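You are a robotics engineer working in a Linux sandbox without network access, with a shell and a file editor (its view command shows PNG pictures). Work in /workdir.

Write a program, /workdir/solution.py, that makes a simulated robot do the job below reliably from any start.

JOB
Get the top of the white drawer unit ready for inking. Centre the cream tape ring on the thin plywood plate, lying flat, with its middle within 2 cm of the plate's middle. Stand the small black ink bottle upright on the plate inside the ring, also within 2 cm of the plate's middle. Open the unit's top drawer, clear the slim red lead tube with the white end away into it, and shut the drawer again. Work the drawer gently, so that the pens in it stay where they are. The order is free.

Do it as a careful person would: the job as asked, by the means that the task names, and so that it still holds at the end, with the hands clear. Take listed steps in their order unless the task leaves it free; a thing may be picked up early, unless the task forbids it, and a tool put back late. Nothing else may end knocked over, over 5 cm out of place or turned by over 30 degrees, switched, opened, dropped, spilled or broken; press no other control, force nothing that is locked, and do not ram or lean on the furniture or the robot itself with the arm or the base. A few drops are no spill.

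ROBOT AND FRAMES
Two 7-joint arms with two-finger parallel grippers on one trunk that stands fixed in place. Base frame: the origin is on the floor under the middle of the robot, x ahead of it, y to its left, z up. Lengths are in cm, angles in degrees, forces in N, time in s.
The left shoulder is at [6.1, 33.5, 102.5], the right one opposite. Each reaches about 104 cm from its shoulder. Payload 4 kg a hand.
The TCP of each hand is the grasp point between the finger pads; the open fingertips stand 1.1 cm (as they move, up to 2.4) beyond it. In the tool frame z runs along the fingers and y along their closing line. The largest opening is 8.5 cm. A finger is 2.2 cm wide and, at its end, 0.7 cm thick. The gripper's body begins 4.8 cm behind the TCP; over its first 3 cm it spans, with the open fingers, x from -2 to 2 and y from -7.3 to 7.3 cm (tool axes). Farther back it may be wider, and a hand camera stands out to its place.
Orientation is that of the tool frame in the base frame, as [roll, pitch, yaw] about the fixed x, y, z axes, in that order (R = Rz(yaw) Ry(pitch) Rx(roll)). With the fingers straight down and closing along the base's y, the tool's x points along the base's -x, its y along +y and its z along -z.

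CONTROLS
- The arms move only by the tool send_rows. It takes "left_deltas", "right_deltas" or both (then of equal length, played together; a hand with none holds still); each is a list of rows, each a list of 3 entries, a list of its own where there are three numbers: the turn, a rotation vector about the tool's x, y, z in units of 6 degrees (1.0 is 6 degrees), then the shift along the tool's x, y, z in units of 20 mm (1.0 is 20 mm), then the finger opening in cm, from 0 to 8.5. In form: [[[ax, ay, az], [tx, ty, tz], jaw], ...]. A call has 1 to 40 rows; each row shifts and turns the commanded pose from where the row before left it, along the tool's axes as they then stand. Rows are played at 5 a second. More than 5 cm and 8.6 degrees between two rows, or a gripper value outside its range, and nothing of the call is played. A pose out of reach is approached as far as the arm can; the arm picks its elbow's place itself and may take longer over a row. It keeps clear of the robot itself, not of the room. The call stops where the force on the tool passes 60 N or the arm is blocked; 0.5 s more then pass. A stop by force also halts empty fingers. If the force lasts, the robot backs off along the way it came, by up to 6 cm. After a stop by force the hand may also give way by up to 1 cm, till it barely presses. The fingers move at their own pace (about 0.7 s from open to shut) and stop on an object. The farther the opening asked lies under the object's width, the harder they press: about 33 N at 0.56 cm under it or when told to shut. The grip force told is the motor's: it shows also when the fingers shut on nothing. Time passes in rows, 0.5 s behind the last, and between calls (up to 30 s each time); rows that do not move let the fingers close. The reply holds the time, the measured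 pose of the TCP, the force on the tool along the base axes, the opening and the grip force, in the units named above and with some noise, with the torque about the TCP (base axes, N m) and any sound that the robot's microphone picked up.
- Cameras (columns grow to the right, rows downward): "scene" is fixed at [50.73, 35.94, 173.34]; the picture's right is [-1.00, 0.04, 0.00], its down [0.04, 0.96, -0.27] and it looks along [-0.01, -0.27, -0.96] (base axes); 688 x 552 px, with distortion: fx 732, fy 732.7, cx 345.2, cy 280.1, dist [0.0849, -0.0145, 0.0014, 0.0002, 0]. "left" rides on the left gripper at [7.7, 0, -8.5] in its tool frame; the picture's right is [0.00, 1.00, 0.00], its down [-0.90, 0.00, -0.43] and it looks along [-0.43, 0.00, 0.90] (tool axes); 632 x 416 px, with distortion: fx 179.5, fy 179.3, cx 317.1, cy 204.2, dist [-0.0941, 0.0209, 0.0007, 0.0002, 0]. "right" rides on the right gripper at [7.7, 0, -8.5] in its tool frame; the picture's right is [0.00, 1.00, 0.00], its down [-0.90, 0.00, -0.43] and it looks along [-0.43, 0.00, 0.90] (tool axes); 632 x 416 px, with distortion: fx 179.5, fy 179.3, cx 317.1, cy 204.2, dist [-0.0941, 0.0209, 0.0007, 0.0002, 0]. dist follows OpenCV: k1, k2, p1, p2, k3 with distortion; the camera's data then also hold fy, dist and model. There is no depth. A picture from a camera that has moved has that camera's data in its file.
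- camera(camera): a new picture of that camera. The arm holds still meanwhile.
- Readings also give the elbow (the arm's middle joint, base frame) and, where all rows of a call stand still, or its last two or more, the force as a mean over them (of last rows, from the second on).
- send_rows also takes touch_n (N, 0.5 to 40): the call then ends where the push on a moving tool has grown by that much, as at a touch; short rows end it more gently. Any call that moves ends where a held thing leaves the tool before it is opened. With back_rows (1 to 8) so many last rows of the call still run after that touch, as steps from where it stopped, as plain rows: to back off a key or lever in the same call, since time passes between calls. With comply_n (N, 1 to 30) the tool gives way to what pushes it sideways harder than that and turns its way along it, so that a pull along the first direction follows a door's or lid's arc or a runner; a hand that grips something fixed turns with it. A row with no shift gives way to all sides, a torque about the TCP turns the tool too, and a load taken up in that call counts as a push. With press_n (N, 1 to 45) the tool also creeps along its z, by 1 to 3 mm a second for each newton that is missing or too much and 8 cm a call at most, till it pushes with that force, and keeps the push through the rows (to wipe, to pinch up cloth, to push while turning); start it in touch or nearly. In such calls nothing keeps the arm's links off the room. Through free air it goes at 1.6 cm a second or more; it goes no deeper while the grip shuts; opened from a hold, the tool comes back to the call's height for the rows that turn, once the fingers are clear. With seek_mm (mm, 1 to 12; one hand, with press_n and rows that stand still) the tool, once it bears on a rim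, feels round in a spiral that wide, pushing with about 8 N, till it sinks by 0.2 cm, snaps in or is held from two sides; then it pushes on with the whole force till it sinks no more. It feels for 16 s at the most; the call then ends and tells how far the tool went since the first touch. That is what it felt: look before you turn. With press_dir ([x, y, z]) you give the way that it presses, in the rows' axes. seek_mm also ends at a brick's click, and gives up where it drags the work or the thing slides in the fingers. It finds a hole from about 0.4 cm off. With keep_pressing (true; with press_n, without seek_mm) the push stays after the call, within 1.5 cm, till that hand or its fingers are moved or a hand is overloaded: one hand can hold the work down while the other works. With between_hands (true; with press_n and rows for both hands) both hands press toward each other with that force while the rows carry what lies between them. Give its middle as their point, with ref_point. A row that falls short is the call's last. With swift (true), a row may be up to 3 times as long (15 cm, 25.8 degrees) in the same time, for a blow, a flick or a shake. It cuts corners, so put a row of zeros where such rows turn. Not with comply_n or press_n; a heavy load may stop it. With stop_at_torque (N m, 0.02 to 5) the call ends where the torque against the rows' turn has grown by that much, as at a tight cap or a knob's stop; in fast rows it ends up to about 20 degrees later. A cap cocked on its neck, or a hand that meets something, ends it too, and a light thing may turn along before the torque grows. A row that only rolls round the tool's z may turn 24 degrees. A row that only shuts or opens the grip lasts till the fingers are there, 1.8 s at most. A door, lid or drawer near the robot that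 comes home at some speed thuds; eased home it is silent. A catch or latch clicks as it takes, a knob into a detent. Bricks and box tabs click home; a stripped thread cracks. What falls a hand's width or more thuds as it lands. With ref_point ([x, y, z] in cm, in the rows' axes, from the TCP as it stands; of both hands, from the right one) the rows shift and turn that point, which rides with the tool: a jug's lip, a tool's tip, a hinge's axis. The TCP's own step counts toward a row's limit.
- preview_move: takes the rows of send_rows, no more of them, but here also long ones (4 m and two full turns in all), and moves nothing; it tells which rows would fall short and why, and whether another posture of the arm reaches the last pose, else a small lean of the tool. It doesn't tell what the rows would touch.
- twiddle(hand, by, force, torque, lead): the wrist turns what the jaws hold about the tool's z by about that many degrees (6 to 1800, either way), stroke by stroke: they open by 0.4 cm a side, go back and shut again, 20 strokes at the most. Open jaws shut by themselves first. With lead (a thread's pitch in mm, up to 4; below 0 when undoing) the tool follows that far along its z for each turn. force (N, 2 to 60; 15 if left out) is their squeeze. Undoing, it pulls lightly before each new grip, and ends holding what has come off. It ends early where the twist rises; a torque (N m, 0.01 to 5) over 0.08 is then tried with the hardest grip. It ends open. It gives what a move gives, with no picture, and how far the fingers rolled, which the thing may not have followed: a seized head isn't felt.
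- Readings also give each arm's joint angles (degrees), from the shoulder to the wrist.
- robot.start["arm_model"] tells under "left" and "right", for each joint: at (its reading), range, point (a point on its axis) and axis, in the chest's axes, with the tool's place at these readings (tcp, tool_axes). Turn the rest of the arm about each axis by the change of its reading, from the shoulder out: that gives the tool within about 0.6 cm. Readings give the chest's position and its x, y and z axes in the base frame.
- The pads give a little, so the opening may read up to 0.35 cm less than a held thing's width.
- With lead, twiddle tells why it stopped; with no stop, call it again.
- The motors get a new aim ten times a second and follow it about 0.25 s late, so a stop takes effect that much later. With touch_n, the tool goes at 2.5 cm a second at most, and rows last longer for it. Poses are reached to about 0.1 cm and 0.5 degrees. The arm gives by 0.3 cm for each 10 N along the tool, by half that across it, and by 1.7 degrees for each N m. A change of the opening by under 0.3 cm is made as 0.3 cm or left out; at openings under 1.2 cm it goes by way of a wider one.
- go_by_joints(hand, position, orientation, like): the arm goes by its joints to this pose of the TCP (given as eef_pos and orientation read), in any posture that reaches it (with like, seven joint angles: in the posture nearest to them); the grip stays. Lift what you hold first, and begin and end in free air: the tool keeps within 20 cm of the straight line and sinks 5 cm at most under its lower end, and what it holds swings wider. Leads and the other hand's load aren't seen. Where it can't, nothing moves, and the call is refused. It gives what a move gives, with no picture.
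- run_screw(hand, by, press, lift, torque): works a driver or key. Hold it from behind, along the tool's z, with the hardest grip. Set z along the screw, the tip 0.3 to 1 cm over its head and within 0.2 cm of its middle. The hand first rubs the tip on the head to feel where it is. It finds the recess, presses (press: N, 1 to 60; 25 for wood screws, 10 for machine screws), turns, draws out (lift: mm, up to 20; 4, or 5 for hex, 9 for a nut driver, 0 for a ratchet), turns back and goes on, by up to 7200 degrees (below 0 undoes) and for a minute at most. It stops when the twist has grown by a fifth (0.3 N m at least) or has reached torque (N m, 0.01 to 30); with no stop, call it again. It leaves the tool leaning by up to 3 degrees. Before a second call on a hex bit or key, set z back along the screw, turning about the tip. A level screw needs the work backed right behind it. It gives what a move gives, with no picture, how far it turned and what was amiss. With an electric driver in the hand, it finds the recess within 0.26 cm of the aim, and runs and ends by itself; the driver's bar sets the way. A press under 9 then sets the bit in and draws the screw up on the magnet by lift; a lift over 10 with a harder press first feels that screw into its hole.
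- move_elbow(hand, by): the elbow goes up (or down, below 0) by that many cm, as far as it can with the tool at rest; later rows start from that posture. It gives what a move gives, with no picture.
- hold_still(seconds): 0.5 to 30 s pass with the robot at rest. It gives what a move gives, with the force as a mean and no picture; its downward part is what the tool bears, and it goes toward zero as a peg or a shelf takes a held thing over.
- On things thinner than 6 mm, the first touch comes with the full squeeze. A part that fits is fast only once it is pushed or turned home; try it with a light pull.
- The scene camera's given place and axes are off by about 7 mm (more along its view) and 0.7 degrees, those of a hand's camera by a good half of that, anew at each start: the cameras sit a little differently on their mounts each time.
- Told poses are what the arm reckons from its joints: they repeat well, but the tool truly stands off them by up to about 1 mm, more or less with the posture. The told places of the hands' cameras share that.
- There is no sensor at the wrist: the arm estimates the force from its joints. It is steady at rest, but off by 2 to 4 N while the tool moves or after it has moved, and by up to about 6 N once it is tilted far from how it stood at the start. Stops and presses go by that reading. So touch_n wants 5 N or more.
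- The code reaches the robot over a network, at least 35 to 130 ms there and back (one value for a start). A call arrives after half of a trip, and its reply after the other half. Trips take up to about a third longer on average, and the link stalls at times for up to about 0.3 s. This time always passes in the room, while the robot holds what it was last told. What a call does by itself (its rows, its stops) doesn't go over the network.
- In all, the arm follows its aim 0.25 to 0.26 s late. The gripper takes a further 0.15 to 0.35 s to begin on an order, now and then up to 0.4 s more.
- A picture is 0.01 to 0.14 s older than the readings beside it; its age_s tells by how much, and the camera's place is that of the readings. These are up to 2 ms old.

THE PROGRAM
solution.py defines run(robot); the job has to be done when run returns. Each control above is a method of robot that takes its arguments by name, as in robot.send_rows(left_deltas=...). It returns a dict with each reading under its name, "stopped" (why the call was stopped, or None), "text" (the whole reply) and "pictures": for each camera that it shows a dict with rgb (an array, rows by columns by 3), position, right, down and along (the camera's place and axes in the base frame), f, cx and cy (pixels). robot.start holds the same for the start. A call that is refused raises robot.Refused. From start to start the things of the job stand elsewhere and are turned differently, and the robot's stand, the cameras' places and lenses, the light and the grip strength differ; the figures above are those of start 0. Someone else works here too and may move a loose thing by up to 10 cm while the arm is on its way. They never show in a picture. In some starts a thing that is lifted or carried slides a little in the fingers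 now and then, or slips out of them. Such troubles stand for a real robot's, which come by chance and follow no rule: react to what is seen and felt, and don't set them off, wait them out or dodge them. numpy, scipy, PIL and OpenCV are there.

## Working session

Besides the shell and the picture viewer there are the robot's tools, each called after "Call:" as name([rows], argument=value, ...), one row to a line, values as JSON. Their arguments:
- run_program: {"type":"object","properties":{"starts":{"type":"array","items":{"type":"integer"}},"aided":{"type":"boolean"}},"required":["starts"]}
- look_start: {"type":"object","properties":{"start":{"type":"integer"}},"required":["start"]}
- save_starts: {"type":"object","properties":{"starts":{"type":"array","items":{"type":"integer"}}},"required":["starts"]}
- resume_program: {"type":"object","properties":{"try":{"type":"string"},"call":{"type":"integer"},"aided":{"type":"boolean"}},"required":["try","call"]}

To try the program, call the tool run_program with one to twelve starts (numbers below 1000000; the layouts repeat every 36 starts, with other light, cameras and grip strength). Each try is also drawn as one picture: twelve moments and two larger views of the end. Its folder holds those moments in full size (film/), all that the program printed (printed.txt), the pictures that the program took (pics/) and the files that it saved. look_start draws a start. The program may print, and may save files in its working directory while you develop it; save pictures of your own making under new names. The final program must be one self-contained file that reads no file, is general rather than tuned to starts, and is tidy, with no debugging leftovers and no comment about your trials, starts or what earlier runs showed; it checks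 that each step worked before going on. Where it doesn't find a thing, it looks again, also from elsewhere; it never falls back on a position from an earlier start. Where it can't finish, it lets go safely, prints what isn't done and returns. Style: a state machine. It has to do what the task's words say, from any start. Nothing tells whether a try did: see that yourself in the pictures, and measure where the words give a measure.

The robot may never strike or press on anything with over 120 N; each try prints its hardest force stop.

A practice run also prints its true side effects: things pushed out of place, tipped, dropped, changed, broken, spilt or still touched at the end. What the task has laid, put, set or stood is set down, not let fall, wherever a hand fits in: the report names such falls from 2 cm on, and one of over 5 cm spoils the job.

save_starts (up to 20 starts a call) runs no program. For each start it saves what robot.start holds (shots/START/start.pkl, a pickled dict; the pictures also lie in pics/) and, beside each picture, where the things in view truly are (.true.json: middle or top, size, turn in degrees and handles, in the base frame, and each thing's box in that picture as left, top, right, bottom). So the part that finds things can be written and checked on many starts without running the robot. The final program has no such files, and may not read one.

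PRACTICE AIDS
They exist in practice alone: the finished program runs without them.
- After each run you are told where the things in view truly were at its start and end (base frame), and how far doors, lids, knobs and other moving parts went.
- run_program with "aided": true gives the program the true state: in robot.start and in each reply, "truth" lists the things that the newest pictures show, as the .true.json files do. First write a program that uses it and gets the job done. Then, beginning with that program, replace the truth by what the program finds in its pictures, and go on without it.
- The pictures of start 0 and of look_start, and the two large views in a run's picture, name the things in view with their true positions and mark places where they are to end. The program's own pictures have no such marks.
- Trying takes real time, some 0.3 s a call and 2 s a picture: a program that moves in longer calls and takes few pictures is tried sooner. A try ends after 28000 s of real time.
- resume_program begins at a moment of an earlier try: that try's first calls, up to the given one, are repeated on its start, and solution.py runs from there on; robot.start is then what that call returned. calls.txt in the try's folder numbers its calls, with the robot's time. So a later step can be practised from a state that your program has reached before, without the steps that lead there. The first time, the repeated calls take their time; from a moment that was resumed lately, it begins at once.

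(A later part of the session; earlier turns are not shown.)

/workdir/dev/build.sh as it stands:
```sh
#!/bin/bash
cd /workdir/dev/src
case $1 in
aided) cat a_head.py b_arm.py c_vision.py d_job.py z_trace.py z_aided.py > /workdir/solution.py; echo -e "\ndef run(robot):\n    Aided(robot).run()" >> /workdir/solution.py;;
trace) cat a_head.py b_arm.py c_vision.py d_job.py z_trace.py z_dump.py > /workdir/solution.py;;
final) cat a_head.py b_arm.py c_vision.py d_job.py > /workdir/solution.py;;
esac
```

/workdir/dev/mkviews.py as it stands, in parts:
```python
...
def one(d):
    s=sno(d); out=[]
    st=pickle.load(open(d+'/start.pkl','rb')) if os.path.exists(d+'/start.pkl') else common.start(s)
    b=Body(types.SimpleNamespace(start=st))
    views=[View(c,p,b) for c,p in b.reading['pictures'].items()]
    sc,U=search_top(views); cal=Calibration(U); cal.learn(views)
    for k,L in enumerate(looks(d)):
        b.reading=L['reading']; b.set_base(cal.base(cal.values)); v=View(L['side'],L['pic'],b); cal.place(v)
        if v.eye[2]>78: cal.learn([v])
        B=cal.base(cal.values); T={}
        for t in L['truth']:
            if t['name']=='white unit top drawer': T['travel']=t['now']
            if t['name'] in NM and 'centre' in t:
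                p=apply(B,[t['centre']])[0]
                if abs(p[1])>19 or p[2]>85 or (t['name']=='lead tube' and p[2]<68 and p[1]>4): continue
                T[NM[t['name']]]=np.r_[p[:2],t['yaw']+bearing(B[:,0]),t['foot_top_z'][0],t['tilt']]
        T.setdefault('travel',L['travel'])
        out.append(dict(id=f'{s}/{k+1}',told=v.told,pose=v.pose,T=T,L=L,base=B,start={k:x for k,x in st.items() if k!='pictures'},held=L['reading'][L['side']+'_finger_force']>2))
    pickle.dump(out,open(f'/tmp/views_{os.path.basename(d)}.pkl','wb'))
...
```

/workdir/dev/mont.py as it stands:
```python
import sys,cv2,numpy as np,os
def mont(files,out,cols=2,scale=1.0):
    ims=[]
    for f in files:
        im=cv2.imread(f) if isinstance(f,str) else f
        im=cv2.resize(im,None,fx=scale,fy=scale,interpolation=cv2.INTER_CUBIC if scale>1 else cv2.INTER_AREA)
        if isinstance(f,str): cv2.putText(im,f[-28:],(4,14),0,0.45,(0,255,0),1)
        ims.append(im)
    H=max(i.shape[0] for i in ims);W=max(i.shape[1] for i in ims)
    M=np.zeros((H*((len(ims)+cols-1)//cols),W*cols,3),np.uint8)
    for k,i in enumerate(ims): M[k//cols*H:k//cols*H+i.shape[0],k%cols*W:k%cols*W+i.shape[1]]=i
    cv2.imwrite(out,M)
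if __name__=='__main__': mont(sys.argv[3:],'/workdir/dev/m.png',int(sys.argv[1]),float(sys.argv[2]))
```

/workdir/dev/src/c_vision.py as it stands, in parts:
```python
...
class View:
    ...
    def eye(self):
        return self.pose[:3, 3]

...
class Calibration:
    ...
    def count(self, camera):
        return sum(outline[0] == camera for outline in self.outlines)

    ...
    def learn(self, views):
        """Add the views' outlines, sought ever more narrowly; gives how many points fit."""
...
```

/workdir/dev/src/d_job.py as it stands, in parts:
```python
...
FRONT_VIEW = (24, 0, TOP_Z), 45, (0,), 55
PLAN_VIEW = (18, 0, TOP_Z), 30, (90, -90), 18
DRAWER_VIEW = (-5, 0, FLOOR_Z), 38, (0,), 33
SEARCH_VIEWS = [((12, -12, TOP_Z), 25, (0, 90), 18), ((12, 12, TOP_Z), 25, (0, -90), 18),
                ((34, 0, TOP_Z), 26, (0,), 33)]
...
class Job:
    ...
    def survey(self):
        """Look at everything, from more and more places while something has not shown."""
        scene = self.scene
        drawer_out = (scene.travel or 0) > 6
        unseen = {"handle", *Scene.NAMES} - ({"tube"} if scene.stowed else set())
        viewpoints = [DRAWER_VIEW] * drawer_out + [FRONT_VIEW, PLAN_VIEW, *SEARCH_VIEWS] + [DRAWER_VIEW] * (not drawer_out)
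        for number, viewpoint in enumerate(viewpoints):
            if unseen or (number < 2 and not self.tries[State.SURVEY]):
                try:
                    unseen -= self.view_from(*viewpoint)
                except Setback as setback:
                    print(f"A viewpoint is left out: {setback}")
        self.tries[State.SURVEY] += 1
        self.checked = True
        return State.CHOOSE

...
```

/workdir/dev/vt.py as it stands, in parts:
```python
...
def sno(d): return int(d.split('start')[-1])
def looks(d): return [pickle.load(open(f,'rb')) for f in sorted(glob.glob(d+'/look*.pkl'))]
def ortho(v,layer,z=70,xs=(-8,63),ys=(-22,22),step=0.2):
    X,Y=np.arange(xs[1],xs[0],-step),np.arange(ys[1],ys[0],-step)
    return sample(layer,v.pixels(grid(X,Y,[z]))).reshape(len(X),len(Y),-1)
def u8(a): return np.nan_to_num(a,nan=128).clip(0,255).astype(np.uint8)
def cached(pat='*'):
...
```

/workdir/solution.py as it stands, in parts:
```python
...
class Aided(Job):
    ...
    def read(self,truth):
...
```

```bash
s=s.replace('''        self.asked[side] = float(np.clip(gap, 0, FULL_GAP))
        self.send(side, [[[0, 0, 0], [0, 0, 0], self.asked[side]]] * 2)''','''        gap = float(np.clip(gap, 0, FULL_GAP))
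        if abs(gap - self.asked[side]) > 0.1:
            self.asked[side] = gap
            self.send(side, [[[0, 0, 0], [0, 0, 0], gap]] * 2)''')
open('src/b_arm.py','w').write(s)
s=open('src/c_vision.py').read()
s=s.replace('''    def place(self, view):''','''    def count(self, camera):
        return sum(outline[0] == camera for outline in self.outlines)

    def place(self, view):''')
open('src/c_vision.py','w').write(s)
E
cat > src/z_dump.py <<'E'


# ---- development dump: pictures, readings and (where given) errors against the truth ----
import pickle as _pickle
_NM={'drafting tape':'ring','plywood blank':'plate','ink bottle':'bottle','lead tube':'tube'}
def _truth(B,truth):
    T={}
    for t in truth or []:
        if t['name']=='white unit top drawer': T['travel']=t['now']
        if t['name'] in _NM and 'centre' in t:
            p=apply(B,[t['centre']])[0]
            if abs(p[1])>19 or p[2]>85 or (t['name']=='lead tube' and p[2]<68 and p[1]>4): continue
            T[_NM[t['name']]]=np.r_[p[:2],t['yaw']+bearing(B[:,0]),t['foot_top_z'][0],t['tilt']]
    return T
def _dump():
    n=[0]
    def picture(self,camera):
        r=self.robot.camera(camera=camera); n[0]+=1; self.last=r.get('truth')
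        pic=dict(r['pictures'][camera]); pic['rgb']=cv2.imencode('.png',pic['rgb'])[1]
        _pickle.dump(dict(pic=pic,truth=self.last,side=camera,reading={k:v for k,v in self.body.reading.items() if k not in('pictures','truth','text')},things={k:tuple(v) for k,v in self.scene.things.items()},travel=self.scene.travel,state=self.now,held=self.held),open(f'look_{n[0]:02d}.pkl','wb'))
        return View(camera,r['pictures'][camera],self.body)
    Job.picture=picture
    notes=[]
    osight=Scene.sight
    def sight(self,view,name):
        s,l=osight(self,view,name); notes.append('%s%s %.2f/%.1f'%(name[:2],'L'*l,s.score,s.share)); return s,l
    Scene.sight=sight
    olook=Job.look
    def look(self):
        notes.clear(); t=_time.process_time(); seen=olook(self); S=self.scene; T=_truth(self.body.base,self.last); out=[]
        for k,v in S.things.items():
            e=''
            if k in T:
                d=v.xy-T[k][:2]
                if k=='tube': d=np.array([abs(d@direction(T[k][2]))-0.65,d@direction(T[k][2]+90)])
                e=' e%.2f'%norm(d)+('!!' if norm(d)>0.5 else '')
            out.append('%s%s(%.1f,%.1f%s)%s'%(k[:2],'*'*(k not in seen),*v.xy,',%.0f'%v.yaw if k=='tube' or v.lying else '',e))
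        print('  look',n[0],self.side[0],self.view.eye.round().astype(int).tolist(),'tr',None if S.travel is None else round(S.travel,2),'H' if 'handle' in seen else '-','(%.2f)'%T['travel'] if 'travel' in T else '','stowed'*S.stowed,' '.join(out),'|',' '.join(notes),'cpu%.1f'%(_time.process_time()-t))
        return seen
    Job.look=look
    omoved=Job.has_moved
    def has_moved(self,name):
        notes.clear(); m=omoved(self,name); print('  look',n[0],'moved?',m,*notes); return m
    Job.has_moved=has_moved
    ofs=Scene.free_spots
    def free_spots(self,view):
        s=ofs(self,view); print('  spots',[(round(float(c),2),p.round(1).tolist()) for c,p in s]); return s
    Scene.free_spots=free_spots
_dump()
def run(robot):
    _pickle.dump({k:v for k,v in robot.start.items()},open('start.pkl','wb'))
    Job(robot).run()
E
cat > src/z_aided.py <<'E'


# ---- development stand-in for the eyes (mock only) ----
import types, time
class Aided(Job):
    now=''
    def find_unit(self):
        t=[t for t in self.robot.start['truth'] if t['name']=='white unit top drawer'][0]
        a=-np.array(t['axis']); a/=norm(a)
        o=np.array(t['handles'][0])+a*(t['now']-BAR_X); o[2]=0
        self.body.set_base(np.linalg.inv(pose(o,z=bearing(a))))
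        self.eyes={s:np.array([7.7,0,-8.5]) for s in SIDES}; self.calibration=True
        self.scene.free_spots=lambda view:[(abs(x-10)/4,np.array([FRONT_THICKNESS-self.scene.travel+x,-6.5])) for x in (8.5,10,11.5)]
        self.look()
        return State.SURVEY
    def has_moved(self,name): return False
    def look(self):
        B=self.body.base; seen=set(); S=self.scene
        for t in self.robot.camera(camera=self.side)['truth']:
            if 'centre' not in t: continue
            p=apply(B,[t['centre']])[0]
            if t['name']=='white unit top drawer': S.travel=t['now']; seen.add('handle')
            n={'drafting tape':'ring','plywood blank':'plate','ink bottle':'bottle','lead tube':'tube'}.get(t['name'])
            if not n: continue
            seen.add(n)
            if n=='tube' and p[2]<68: S.stowed=True; continue
            S.things[n]=Thing(p[:2],t['yaw']+bearing(B[:,0]),t['foot_top_z'][0],0.2,n=='bottle' and t['tilt']>45)
        return seen
E
sed -i 's/out.append(l.split()\[1\]\[0\])/out.append(l.split()[1][0]+l[l.index("["):l.index("] cost")+1].replace(" ",""))/; s/^pickle=types.*$/open_=open/' mock.py
time python mock.py 0
```

```text
0 t161 cpu3 hops29 r[30,55] r[60,18] OPEN:r[62,90,-30] STOW:r[30,33] STOW:l[0,0,0,0,[-10.2,-6.5],180,F] SHUT:l[36,-90,0] CENT:l[0,12,F] STAN:l[0,12,F] l[0,55] <The job is done.>
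1 t159 cpu2 hops21 r[0,55] l[90,18] OPEN:l[62,90,0] STOW:l[0,33] STOW:l[0,0,0,0,[-10.2,-6.5],180,F] SHUT:l[62,-90,0] CENT:l[0,0,F] STAN:l[0,0,F] l[15,55] <The job is done.>
2 t173 cpu3 hops27 r[0,55] r[-30,18] OPEN:r[62,90,-15] STOW:r[15,33] STOW:l[180,0,0,0,[-10.2,-6.5],180,F] SHUT:l[54,-90,0] CENT:l[30,24,F] STAN:l[30,12,F] l[0,55] <The job is done.>
3 t168 cpu3 hops25 r[15,55] r[45,18] OPEN:r[62,-90,30] STOW:r[30,33] STOW:l[0,0,0,0,[-10.2,-6.5],180,F] SHUT:l[36,-90,0] CENT:l[0,12,F] STAN:l[0,12,F] l[0,55] <The job is done.>
4 t168 cpu2 hops19 l[0,55] l[-90,5] OPEN:l[46,90,-15] STOW:l[0,33] STOW:l[0,0,0,0,[-10.2,-6.5],180,F] SHUT:l[36,-90,0] CENT:l[0,12,F] STAN:l[0,12,F] l[0,55] <The job is done.>
5 t166 cpu3 hops29 r[0,55] r[75,18] OPEN:r[36,-90,0] STOW:r[0,33] STOW:r[180,22,0,0,[-8.7,-6.5],0,F] SHUT:r[36,-90,-15] CENT:r[0,48,F] STAN:r[-30,53,F] r[0,55] <The job is done.>
6 t171 cpu2 hops21 r[0,55] l[-90,5] OPEN:l[54,-90,15] STOW:l[0,33] STOW:l[180,12,0,0,[-10.2,-6.5],0,F] SHUT:l[54,90,-15] CENT:l[0,0,F] STAN:l[0,0,F] l[15,55] <The job is done.>
7 t155 cpu3 hops18 r[0,45] r[45,18] OPEN:r[62,90,-30] STOW:r[30,33] STOW:r[180,12,0,0,[-10.2,-6.5],0,F] SHUT:r[62,90,-30] CENT:r[0,42,F] STAN:r[0,34,F] r[15,55] <The job is done.>
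8 t168 cpu3 hops25 r[0,55] l[-90,5] OPEN:l[46,90,-15] STOW:l[0,33] STOW:l[0,0,0,0,[-11.7,-6.5],0,F] SHUT:l[46,90,0] CENT:l[0,12,F] STAN:l[0,12,F] l[0,55] <The job is done.>
9 t155 cpu3 hops20 r[0,55] r[-30,18] OPEN:r[62,90,-15] STOW:r[15,33] STOW:r[0,12,0,0,[-10.2,-6.5],0,F] SHUT:r[62,90,-15] CENT:r[0,48,F] STAN:r[0,42,F] r[15,55] <The job is done.>
10 t177 cpu3 hops29 r[0,55] r[75,18] OPEN:r[36,-90,0] STOW:r[0,33] STOW:l[0,0,0,0,[-11.7,-6.5],0,F] SHUT:l[36,-90,15] CENT:l[0,24,F] STAN:l[0,24,F] l[15,55] <The job is done.>
11 t168 cpu3 hops23 r[15,55] l[-90,5] OPEN:l[46,90,-15] STOW:l[0,33] STOW:l[180,0,0,0,[-10.2,-6.5],180,F] SHUT:l[36,-90,0] CENT:l[0,12,F] STAN:l[0,12,F] l[0,55] <The job is done.>
12 t165 cpu4 hops24 r[15,55] r[45,18] OPEN:r[62,90,-30] STOW:r[30,33] STOW:l[180,0,0,0,[-10.2,-6.5],180,F] SHUT:l[46,-90,0] CENT:l[15,12,F] STAN:l[0,12,F] l[0,55] <The job is done.>
13 t161 cpu3 hops23 r[0,55] l[-90,5] OPEN:l[54,90,-15] STOW:l[15,33] STOW:l[0,0,0,0,[-11.7,-6.5],0,F] SHUT:l[46,90,-15] CENT:l[15,12,F] STAN:l[0,12,F] l[15,55] <The job is done.>
14 t158 cpu2 hops18 l[0,55] l[-90,5] OPEN:l[46,90,-15] STOW:l[0,33] STOW:l[180,12,2,0,[-10.2,-6.5],0,F] SHUT:l[46,90,0] CENT:l[0,12,F] STAN:l[0,12,F] l[0,55] <The job is done.>
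15 t157 cpu3 hops25 r[15,55] r[45,18] OPEN:r[62,-90,30] STOW:r[30,33] STOW:r[180,12,0,0,[-10.2,-6.5],0,F] SHUT:r[62,90,-30] CENT:r[0,42,F] STAN:r[0,42,F] r[15,55] <The job is done.>
16 t166 cpu3 hops18 r[0,55] l[-90,5] OPEN:l[46,90,-15] STOW:l[0,33] STOW:l[0,0,0,0,[-10.2,-6.5],180,F] SHUT:l[46,-90,0] CENT:l[0,12,F] STAN:l[0,12,F] l[0,55] <The job is done.>
17 t168 cpu2 hops19 r[0,55] r[75,18] OPEN:r[36,-90,0] STOW:r[0,33] STOW:r[0,12,0,0,[-10.2,-6.5],0,F] SHUT:r[36,-90,0] CENT:r[0,42,F] STAN:r[-30,48,F] r[0,55] <The job is done.>
18 t161 cpu2 hops25 r[15,55] l[-90,5] OPEN:l[46,90,-15] STOW:l[0,33] STOW:l[180,12,0,0,[-10.2,-6.5],0,F] SHUT:l[46,90,0] CENT:l[0,12,F] STAN:l[0,12,F] l[0,55] <The job is done.>
19 t149 cpu2 hops22 r[15,55] r[45,18] OPEN:r[62,90,-30] STOW:r[30,33] STOW:r[0,12,0,0,[-10.2,-6.5],0,F] SHUT:r[62,90,-30] CENT:r[0,34,F] STAN:r[0,34,F] r[15,55] <The job is done.>
20 t160 cpu3 hops28 r[30,55] r[60,18] OPEN:r[62,90,-30] STOW:r[30,33] STOW:r[0,0,0,0,[-10.2,-6.5],180,F] SHUT:r[62,-90,30] CENT:r[0,34,F] STAN:r[0,34,F] r[15,55] <The job is done.>
21 t168 cpu4 hops27 r[15,55] r[45,18] OPEN:r[62,-90,30] STOW:r[30,33] STOW:l[180,0,0,0,[-10.2,-6.5],180,F] SHUT:l[36,-90,0] CENT:l[0,12,F] STAN:l[0,12,F] l[0,55] <The job is done.>
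22 t185 cpu8 hops25 r[0,55] l[-90,5] OPEN:l[54,-90,15] STOW:l[15,33] STOW:l[180,0,0,0,[-11.7,-6.5],0,F] SHUT:l[36,90,-15] CENT:l[15,12,F] STAN:l[0,12,F] l[15,55] <The job is done.>
23 t163 cpu4 hops32 r[15,55] r[45,18] OPEN:r[62,-90,30] STOW:r[30,33] STOW:r[0,12,0,0,[-10.2,-6.5],0,F] SHUT:r[62,90,-30] CENT:r[0,42,F] STAN:r[0,42,F] r[15,55] <The job is done.>
24 t157 cpu4 hops22 r[0,45] r[45,18] OPEN:r[62,90,-30] STOW:r[30,33] STOW:r[0,12,0,0,[-10.2,-6.5],0,F] SHUT:r[62,90,-30] CENT:r[0,42,F] STAN:r[0,42,F] r[0,45] <The job is done.>
25 t161 cpu4 hops26 r[30,55] r[60,18] OPEN:r[62,90,-30] STOW:r[30,33] STOW:r[0,0,0,0,[-10.2,-6.5],180,F] SHUT:r[62,-90,30] CENT:r[0,34,F] STAN:r[0,34,F] r[15,55] <The job is done.>
26 t154 cpu3 hops21 r[15,55] r[45,18] OPEN:r[62,90,-30] STOW:r[30,33] STOW:r[180,12,0,0,[-10.2,-6.5],0,F] SHUT:r[62,90,-30] CENT:r[0,42,F] STAN:r[0,42,F] r[15,55] <The job is done.>
27 t161 cpu3 hops22 r[0,45] l[-90,5] OPEN:l[46,90,-15] STOW:l[0,33] STOW:l[0,12,0,0,[-10.2,-6.5],0,F] SHUT:l[36,90,0] CENT:l[0,12,F] STAN:l[0,12,F] l[0,55] <The job is done.>
28 t164 cpu4 hops22 r[15,55] r[45,18] OPEN:r[62,90,-30] STOW:r[30,33] STOW:r[0,0,0,0,[-10.2,-6.5],180,F] SHUT:r[62,-90,30] CENT:r[0,34,F] STAN:r[0,34,F] r[15,55] <The job is done.>
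29 t160 cpu3 hops21 r[0,55] l[-90,5] OPEN:l[54,90,-15] STOW:l[15,33] STOW:l[180,0,0,0,[-11.7,-6.5],0,F] SHUT:l[46,90,-15] CENT:l[15,12,F] STAN:l[0,12,F] l[15,55] <The job is done.>
30 t179 cpu3 hops24 r[0,45] r[75,18] OPEN:r[36,90,15] STOW:r[-15,33] STOW:r[0,12,0,0,[-10.2,-6.5],0,F] SHUT:r[36,-90,-15] CENT:r[0,34,F] STAN:r[-15,34,F] r[-15,55] <The job is done.>
31 t160 cpu2 hops22 r[0,45] l[90,5] OPEN:l[46,90,-15] STOW:l[0,33] STOW:l[0,12,0,0,[-10.2,-6.5],0,F] SHUT:l[36,90,0] CENT:l[0,0,F] STAN:l[0,0,F] l[0,55] <The job is done.>
32 t165 cpu5 hops21 r[0,45] r[45,18] OPEN:r[62,90,-30] STOW:r[30,33] STOW:l[0,0,0,0,[-10.2,-6.5],180,F] SHUT:l[36,-90,0] CENT:l[0,12,F] STAN:l[0,12,F] l[0,55] <The job is done.>
33 t164 cpu3 hops26 r[0,55] r[-30,18] OPEN:r[62,90,-15] STOW:r[15,33] STOW:l[180,0,0,0,[-10.2,-6.5],180,F] SHUT:l[54,-90,0] CENT:l[30,24,F] STAN:l[30,12,F] l[0,55] <The job is done.>
34 t157 cpu2 hops26 r[15,55] r[45,18] OPEN:r[62,-90,30] STOW:r[30,33] STOW:r[0,12,0,0,[-10.2,-6.5],0,F] SHUT:r[62,90,-30] CENT:r[0,42,F] STAN:r[0,42,F] r[15,55] <The job is done.>
35 t150 cpu2 hops18 r[0,45] r[45,18] OPEN:r[62,90,-30] STOW:r[30,33] STOW:r[180,12,0,0,[-10.2,-6.5],0,F] SHUT:r[62,90,-30] CENT:r[0,42,F] STAN:r[0,42,F] r[15,55] <The job is done.>
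real	0m56.927s
user	1m49.239s
sys	0m2.139s
```

```bash
cd /workdir/dev; ./build.sh trace; python -c "import ast;ast.parse(open('/workdir/solution.py').read())"; wc -l /workdir/solution.py
```

```text
1649 /workdir/solution.py
```

Call:
run_program(starts=[41,43], aided=true)

```text
start 41: the program crashed; ended at 114 s after 43 calls; force stops 0; side effects: none; picture: runs/009_start41/film.png
truly, at the start (base frame, cm): drafting tape middle [92.0, -0.8, 71.3], turned -90.0 degrees; plywood blank middle [92.0, 2.0, 70.2], turned 0.0 degrees; ink bottle middle [77.0, -15.0, 73.3], turned -90.0 degrees; white unit top drawer middle [85.3, -3.0, 61.0], slid to 0.6 (shut 0.0, open 38.0); lead tube middle [75.7, 7.5, 70.4], turned -167.0 degrees; folded drafting arm protractor head middle [68.2, -38.5, 76.6], turned to -0.0 degrees (shut -45.0, open 45.0); ink bottle cap middle [77.0, -15.0, 76.2], turned -90.0 degrees; folded drafting arm middle [87.9, -38.0, 75.3], turned -103.0 degrees; casement catalogue middle [68.1, -65.4, 85.8], turned -91.0 degrees; stair catalogue middle [67.6, -66.2, 86.0], turned -91.0 degrees; stove catalogue middle [67.8, -69.7, 85.8], turned -91.0 degrees; rural architecture book middle [67.4, -71.0, 86.0], turned -91.0 degrees; magazine file middle [66.8, -69.7, 86.2], turned -91.0 degrees
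truly, at the end (base frame, cm): drafting tape middle [92.0, -0.8, 71.3], turned -90.0 degrees; plywood blank middle [92.0, 2.0, 70.2], turned 0.0 degrees; ink bottle middle [77.0, -15.0, 73.3], turned -90.0 degrees; white unit top drawer middle [63.9, -3.0, 61.0], slid to 21.96 (shut 0.0, open 38.0); lead tube middle [54.1, -8.1, 59.2], turned -180.0 degrees; white unit top drawer inside top [68.3, -3.0, 58.8], turned -90.0 degrees; lead tube middle [51.7, 3.7, 59.2], turned -87.0 degrees; lead tube middle [59.1, 3.7, 59.2], turned -94.0 degrees; lead tube middle [48.0, 3.7, 59.2], turned -87.0 degrees; clutch pencil middle [62.2, 2.8, 59.3], turned -86.0 degrees; clutch pencil middle [65.4, 2.8, 59.3], turned -91.0 degrees; ink bottle cap middle [77.0, -15.0, 76.2], turned -90.0 degrees; clutch pencil middle [68.4, 2.8, 59.3], turned -88.0 degrees; clutch pencil middle [71.7, 2.8, 59.3], turned -92.0 degrees; technical pen middle [75.0, 3.8, 59.4], turned -86.0 degrees; folded drafting arm protractor head middle [68.2, -38.5, 76.6], turned to -0.0 degrees (shut -45.0, open 45.0)
truly, parts that move: white unit top drawer slides from 0 (shut) to 380 (open) mm: 6 at the start, 5.9 to 219.6 on the way, 219.6 at the end; folded drafting arm protractor head turns from -45 (shut) to 45 (open) degrees: -0 at the start, -0 to -0 on the way, -0 at the end; spring clip jaw turns from 0 (shut) to 24 (open) degrees: -0 at the start, -0 to -0 on the way, -0 at the end; spring clip jaw turns from 0 (shut) to 24 (open) degrees: -0 at the start, -0 to -0 on the way, -0 at the end; spring clip jaw turns from 0 (shut) to 24 (open) degrees: -0 at the start, -0 to -0 on the way, -0 at the end; white unit second drawer slides from 0 (shut) to 380 (open) mm: 30 at the start, 30 to 30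 on the way, 30 at the end; white unit third drawer slides from 0 (shut) to 380 (open) mm: 0 at the start, 0 to 0 on the way, 0 at the end; spring clip jaw turns from 0 (shut) to 24 (open) degrees: -0 at the start, -0 to -0 on the way, -0 at the end
Traceback (most recent call last):
  File "solution.py", line 1649, in run
    Job(robot).run()
    ~~~~~~~~~~~~~~^^
  File "solution.py", line 1137, in run
    state = getattr(self, state.name.lower())()
  File "solution.py", line 1589, in g
    print('==',s.name); self.now=s.name; return f(self)
                                                ~^^^^^^
  File "solution.py", line 1447, in survey
    viewpoints = [DRAWER_VIEW] * drawer_out + [FRONT_VIEW, PLAN_VIEW, *SEARCH_VIEWS] + [DRAWER_VIEW] * (not drawer_out)
                 ~~~~~~~~~~~~~~^~~~~~~~~~~~
TypeError: can't multiply sequence by non-int of type 'numpy.bool'

start 43: the program crashed; ended at 0 s after 0 calls; force stops 0; side effects: none; picture: runs/009_start43/film.png
truly, at the start (base frame, cm): drafting tape middle [72.7, 29.2, 71.3], turned -45.0 degrees; plywood blank middle [70.7, 31.1, 70.2], turned 45.0 degrees; ink bottle middle [72.1, 8.5, 73.3], turned -45.0 degrees; white unit top drawer middle [69.5, 22.9, 61.0], slid to 0.6 (shut 0.0, open 38.0); lead tube middle [55.1, 21.8, 70.4], turned -90.0 degrees; ink bottle cap middle [72.1, 8.5, 76.2], turned -45.0 degrees; folded drafting arm protractor head middle [82.5, -14.3, 76.6], turned to -0.0 degrees (shut -45.0, open 45.0); brochure middle [43.4, 58.1, 71.2], turned -45.0 degrees
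truly, at the end (base frame, cm): drafting tape middle [72.7, 29.2, 71.3], turned -45.0 degrees; plywood blank middle [70.7, 31.1, 70.2], turned 45.0 degrees; ink bottle middle [72.1, 8.5, 73.3], turned -45.0 degrees; white unit top drawer middle [69.5, 22.9, 61.0], slid to 0.6 (shut 0.0, open 38.0); lead tube middle [55.1, 21.8, 70.4], turned -90.0 degrees; ink bottle cap middle [72.1, 8.5, 76.2], turned -45.0 degrees; folded drafting arm protractor head middle [82.5, -14.3, 76.6], turned to -0.0 degrees (shut -45.0, open 45.0); brochure middle [43.4, 58.1, 71.2], turned -45.0 degrees
truly, parts that move: white unit top drawer slides from 0 (shut) to 380 (open) mm: 6 at the start, 6 to 6 on the way, 6 at the end; folded drafting arm protractor head turns from -45 (shut) to 45 (open) degrees: -0 at the start, -0 to -0 on the way, -0 at the end
Traceback (most recent call last):
  File "solution.py", line 1649, in run
    Job(robot).run()
    ~~~~~~~~~~~~~~^^
  File "solution.py", line 1137, in run
    state = getattr(self, state.name.lower())()
  File "solution.py", line 1589, in g
    print('==',s.name); self.now=s.name; return f(self)
                                                ~^^^^^^
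  File "solution.py", line 1447, in survey
    viewpoints = [DRAWER_VIEW] * drawer_out + [FRONT_VIEW, PLAN_VIEW, *SEARCH_VIEWS] + [DRAWER_VIEW] * (not drawer_out)
                 ~~~~~~~~~~~~~~^~~~~~~~~~~~
TypeError: can't multiply sequence by non-int of type 'numpy.bool'
```

```bash
cd /workdir/dev; python - <<'E'
s=open('src/d_job.py').read()
s=s.replace('''        drawer_out = (scene.travel or 0) > 6
''','')
s=s.replace('''        viewpoints = [DRAWER_VIEW] * drawer_out + [FRONT_VIEW, PLAN_VIEW, *SEARCH_VIEWS] + [DRAWER_VIEW] * (not drawer_out)
''','''        viewpoints = [FRONT_VIEW, PLAN_VIEW, *SEARCH_VIEWS]
        viewpoints.insert(0 if (scene.travel or 0) > 6 else len(viewpoints), DRAWER_VIEW)
''')
open('src/d_job.py','w').write(s)
E
grep -v " hop " ../runs/009_start41/log.txt | cut -c1-250
```

```text
== FIND_UNIT
== SURVEY
  plan right [0, 55] cost 2.1 q [16, 63, -57, 119, 122, 88, -140] cpu 0.0
  look 1 r [-13, 0, 97] tr 0.55 H (0.60)  pl(27.2,5.0) e0.06 ri(27.1,2.4) e0.24 bo(12.3,-12.2) e0.29 tu(12.4,10.9,13) e0.87!! | pl 0.85/1.0 ri 0.86/1.0 bo 0.58/0.9 tu 0.83/1.0 cpu0.6
  plan right [60, 18] cost 3.0 q [-10, 81, -99, 45, 83, 87, 23] cpu 0.0
  look 2 r [14, -8, 99] tr 0.55 - (0.60)  pl(27.1,4.9) e0.09 ri(27.1,2.2) e0.10 bo(12.3,-12.0) e0.14 tu(11.6,10.6,13) e0.13 | pl 0.90/1.0 ri 0.65/1.0 bo 0.76/1.0 tu 1.06/1.0 cpu0.5
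== OPEN_DRAWER
  plan right [36, -90, 0] cost 2.7 q [12, 75, -48, 103, 121, 64, -39] cpu 0.4
  look 3 r [-13, 8, 75] tr 0.55 H (0.60)  pl*(27.1,4.9) e0.09 ri*(27.1,2.2) e0.10 bo*(12.3,-12.0) e0.14 tu*(11.6,10.6,13) e0.13 |  cpu0.1
    t35 r 2  [-7.51, -0.03, 67.54] F [2.1, -0.2, 0.5] gap 2.85 0.2  
    t36 r 1  [-6.61, 0.04, 66.25] F [0.6, -2.1, -0.3] gap 2.85 0.0  
    t37 r 1  [-6.24, -0.0, 66.0] F [1.4, -1.2, 1.7] gap 2.85 0.1  
    t40 r 9 {'touch_n': 9} [-3.98, -0.08, 62.62] F [0.7, -0.4, 1.2] gap 2.85 0.2  
    t41 r 2  [-4.0, -0.06, 62.61] F [-0.4, -0.9, 1.3] gap 0.9 45.0  
    t52 r 40 {'touch_n': 16} [-25.36, -0.04, 62.62] F [5.0, -0.2, 1.4] gap 0.9 45.0  
    t53 r 2  [-25.43, -0.01, 62.59] F [1.5, 0.3, 1.3] gap 2.85 0.1  
    t55 r 6  [-28.33, 0.01, 66.72] F [2.9, -0.7, 1.7] gap 2.85 0.1  
  look 4 r [-33, 8, 74] tr 21.91 H (21.96)  pl*(27.1,4.9) e0.09 ri*(27.1,2.2) e0.10 bo*(12.3,-12.0) e0.14 tu*(11.6,10.6,13) e0.13 |  cpu0.1
== STOW_TUBE
  plan right [0, 33] cost 0.8 q [20, 66, -71, 127, 101, 88, -146] cpu 0.0
    t61 r 2  [-27.45, 0.01, 79.39] F [1.2, -0.2, 0.5] gap 8.5 0.1  
  look 5 r [-25, 0, 92] tr 21.91 H (21.96)  pl*(27.1,4.9) e0.09 ri*(27.1,2.2) e0.10 bo*(12.3,-12.0) e0.13 tu*(11.6,10.6,13) e0.12 | pl 0.10/0.0 ri 0.10/0.0 bo 0.10/0.0 tu 0.33/0.3 cpu0.5
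  spots [(0.0, [-10.1, -6.5]), (0.0, [-10.1, -5.0]), (0.0, [-11.6, -5.0]), (0.0, [-11.6, -6.5])]
  plan left [0, 12, 0, 0, [-10.1, -5.0], 0, False] cost 3.6 q [16, 66, -26, 43, 34, 67, -50] cpu 0.9
  look 6 l [15, 11, 91] tr 21.91 - (21.96)  pl(27.1,5.0) e0.07 ri(27.1,2.3) e0.14 bo(12.3,-12.0) e0.12 tu(11.5,10.7,13) e0.01 | pl 0.85/0.7 ri 1.02/1.0 bo 0.75/0.5 tu 1.05/1.0 cpu0.5
    t86 l 2  [9.41, 10.08, 81.55] F [1.2, 0.2, 0.3] gap 4.52 0.1  
    t87 l 3  [10.2, 10.49, 77.09] F [1.4, -0.1, 2.1] gap 4.52 0.1  
  look 7 l [15, 11, 87] tr 21.91 - (21.96)  pl(27.2,5.0) e0.04 ri(27.1,2.4) e0.17 bo(11.9,-13.9,-95) e2.00!! tu(11.5,10.7,13) e0.04 | pl 0.74/0.6 ri 0.95/0.7 boL 0.68/0.7 tu 1.07/1.0 cpu0.5
    t88 l 1  [10.41, 10.36, 76.68] F [1.1, -0.2, 3.5] gap 4.52 0.1  
    t91 l 9 {'touch_n': 9} [11.22, 10.7, 72.73] F [2.3, -0.6, 1.8] gap 4.52 0.0  
    t92 l 2  [11.19, 10.69, 72.7] F [2.0, -0.1, 2.3] gap 1.6 36.4  
    t93 l 2  [11.18, 10.63, 74.53] F [0.8, -0.6, -0.5] gap 1.6 36.8  
    t97 l 17  [7.06, -5.06, 74.46] F [2.1, -0.5, 1.1] gap 1.6 36.9  
    t102 l 18  [-10.47, -4.96, 74.59] F [0.3, -0.7, 1.2] gap 1.6 36.5  
    t104 l 7  [-10.5, -5.0, 64.46] F [1.1, 0.5, 1.3] gap 1.6 36.5  
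    t107 l 14 {'touch_n': 6} [-10.42, -5.02, 61.67] F [2.4, -2.3, 2.4] gap 1.6 37.1 stopped in row 14 (left hand): the force on the tool changed by as much as  
    t109 l 3 {'touch_n': 6} [-10.45, -5.02, 61.67] F [2.1, -1.5, 2.8] gap 1.6 36.5 stopped in row 3 (left hand): the force on the tool changed by as much as w 
    t110 l 2  [-10.46, -5.02, 61.67] F [2.0, -1.2, 2.1] gap 3.16 0.1  
    t113 l 14  [-10.47, -4.97, 75.56] F [0.1, 1.2, 0.1] gap 3.16 0.0  
  look 8 l [-5, -5, 85] tr 21.91 - (21.96)  pl*(27.2,5.0) e0.04 ri*(27.1,2.4) e0.17 bo*(11.9,-13.9,-95) e2.00!! | pl 0.10/0.0 ri 0.10/0.0 bo 0.00/0.0 tu 0.00/0.0 cpu0.4
== SURVEY
```

```bash
cd /workdir/dev; python - <<'E'
s=open('vt.py').read()
s=s.replace("def looks(d): return [pickle.load(open(f,'rb')) for f in sorted(glob.glob(d+'/look*.pkl'))]","""def looks(d):
    A=[pickle.load(open(f,'rb')) for f in sorted(glob.glob(d+'/look*.pkl'))]
    for L in A:
        if L['pic']['rgb'].ndim<3: L['pic']['rgb']=cv2.imdecode(L['pic']['rgb'],1)
    return A""")
open('vt.py','w').write(s)
s=open('mkviews.py').read()
s=s.replace("if v.eye[2]>78: cal.learn([v])","if v.eye[2]>78 and v.open_hand and cal.count(L['side'])<7: cal.learn([v])").replace("for t in L['truth']:","for t in L['truth'] or []:")
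open('mkviews.py','w').write(s)
E
P=../runs/009_start41/pics; ls $P/*.png | tail -9; python mont.py 3 1.0 $(ls $P/*.png | tail -8 | sed -n '1p;2p;5p;6p;7p;8p')
```

```text
../runs/009_start41/pics/000_scene.png
../runs/009_start41/pics/003_right.png
../runs/009_start41/pics/006_right.png
../runs/009_start41/pics/012_right.png
../runs/009_start41/pics/023_right.png
../runs/009_start41/pics/027_right.png
../runs/009_start41/pics/037_left.png
../runs/009_start41/pics/040_left.png
../runs/009_start41/pics/056_left.png
```

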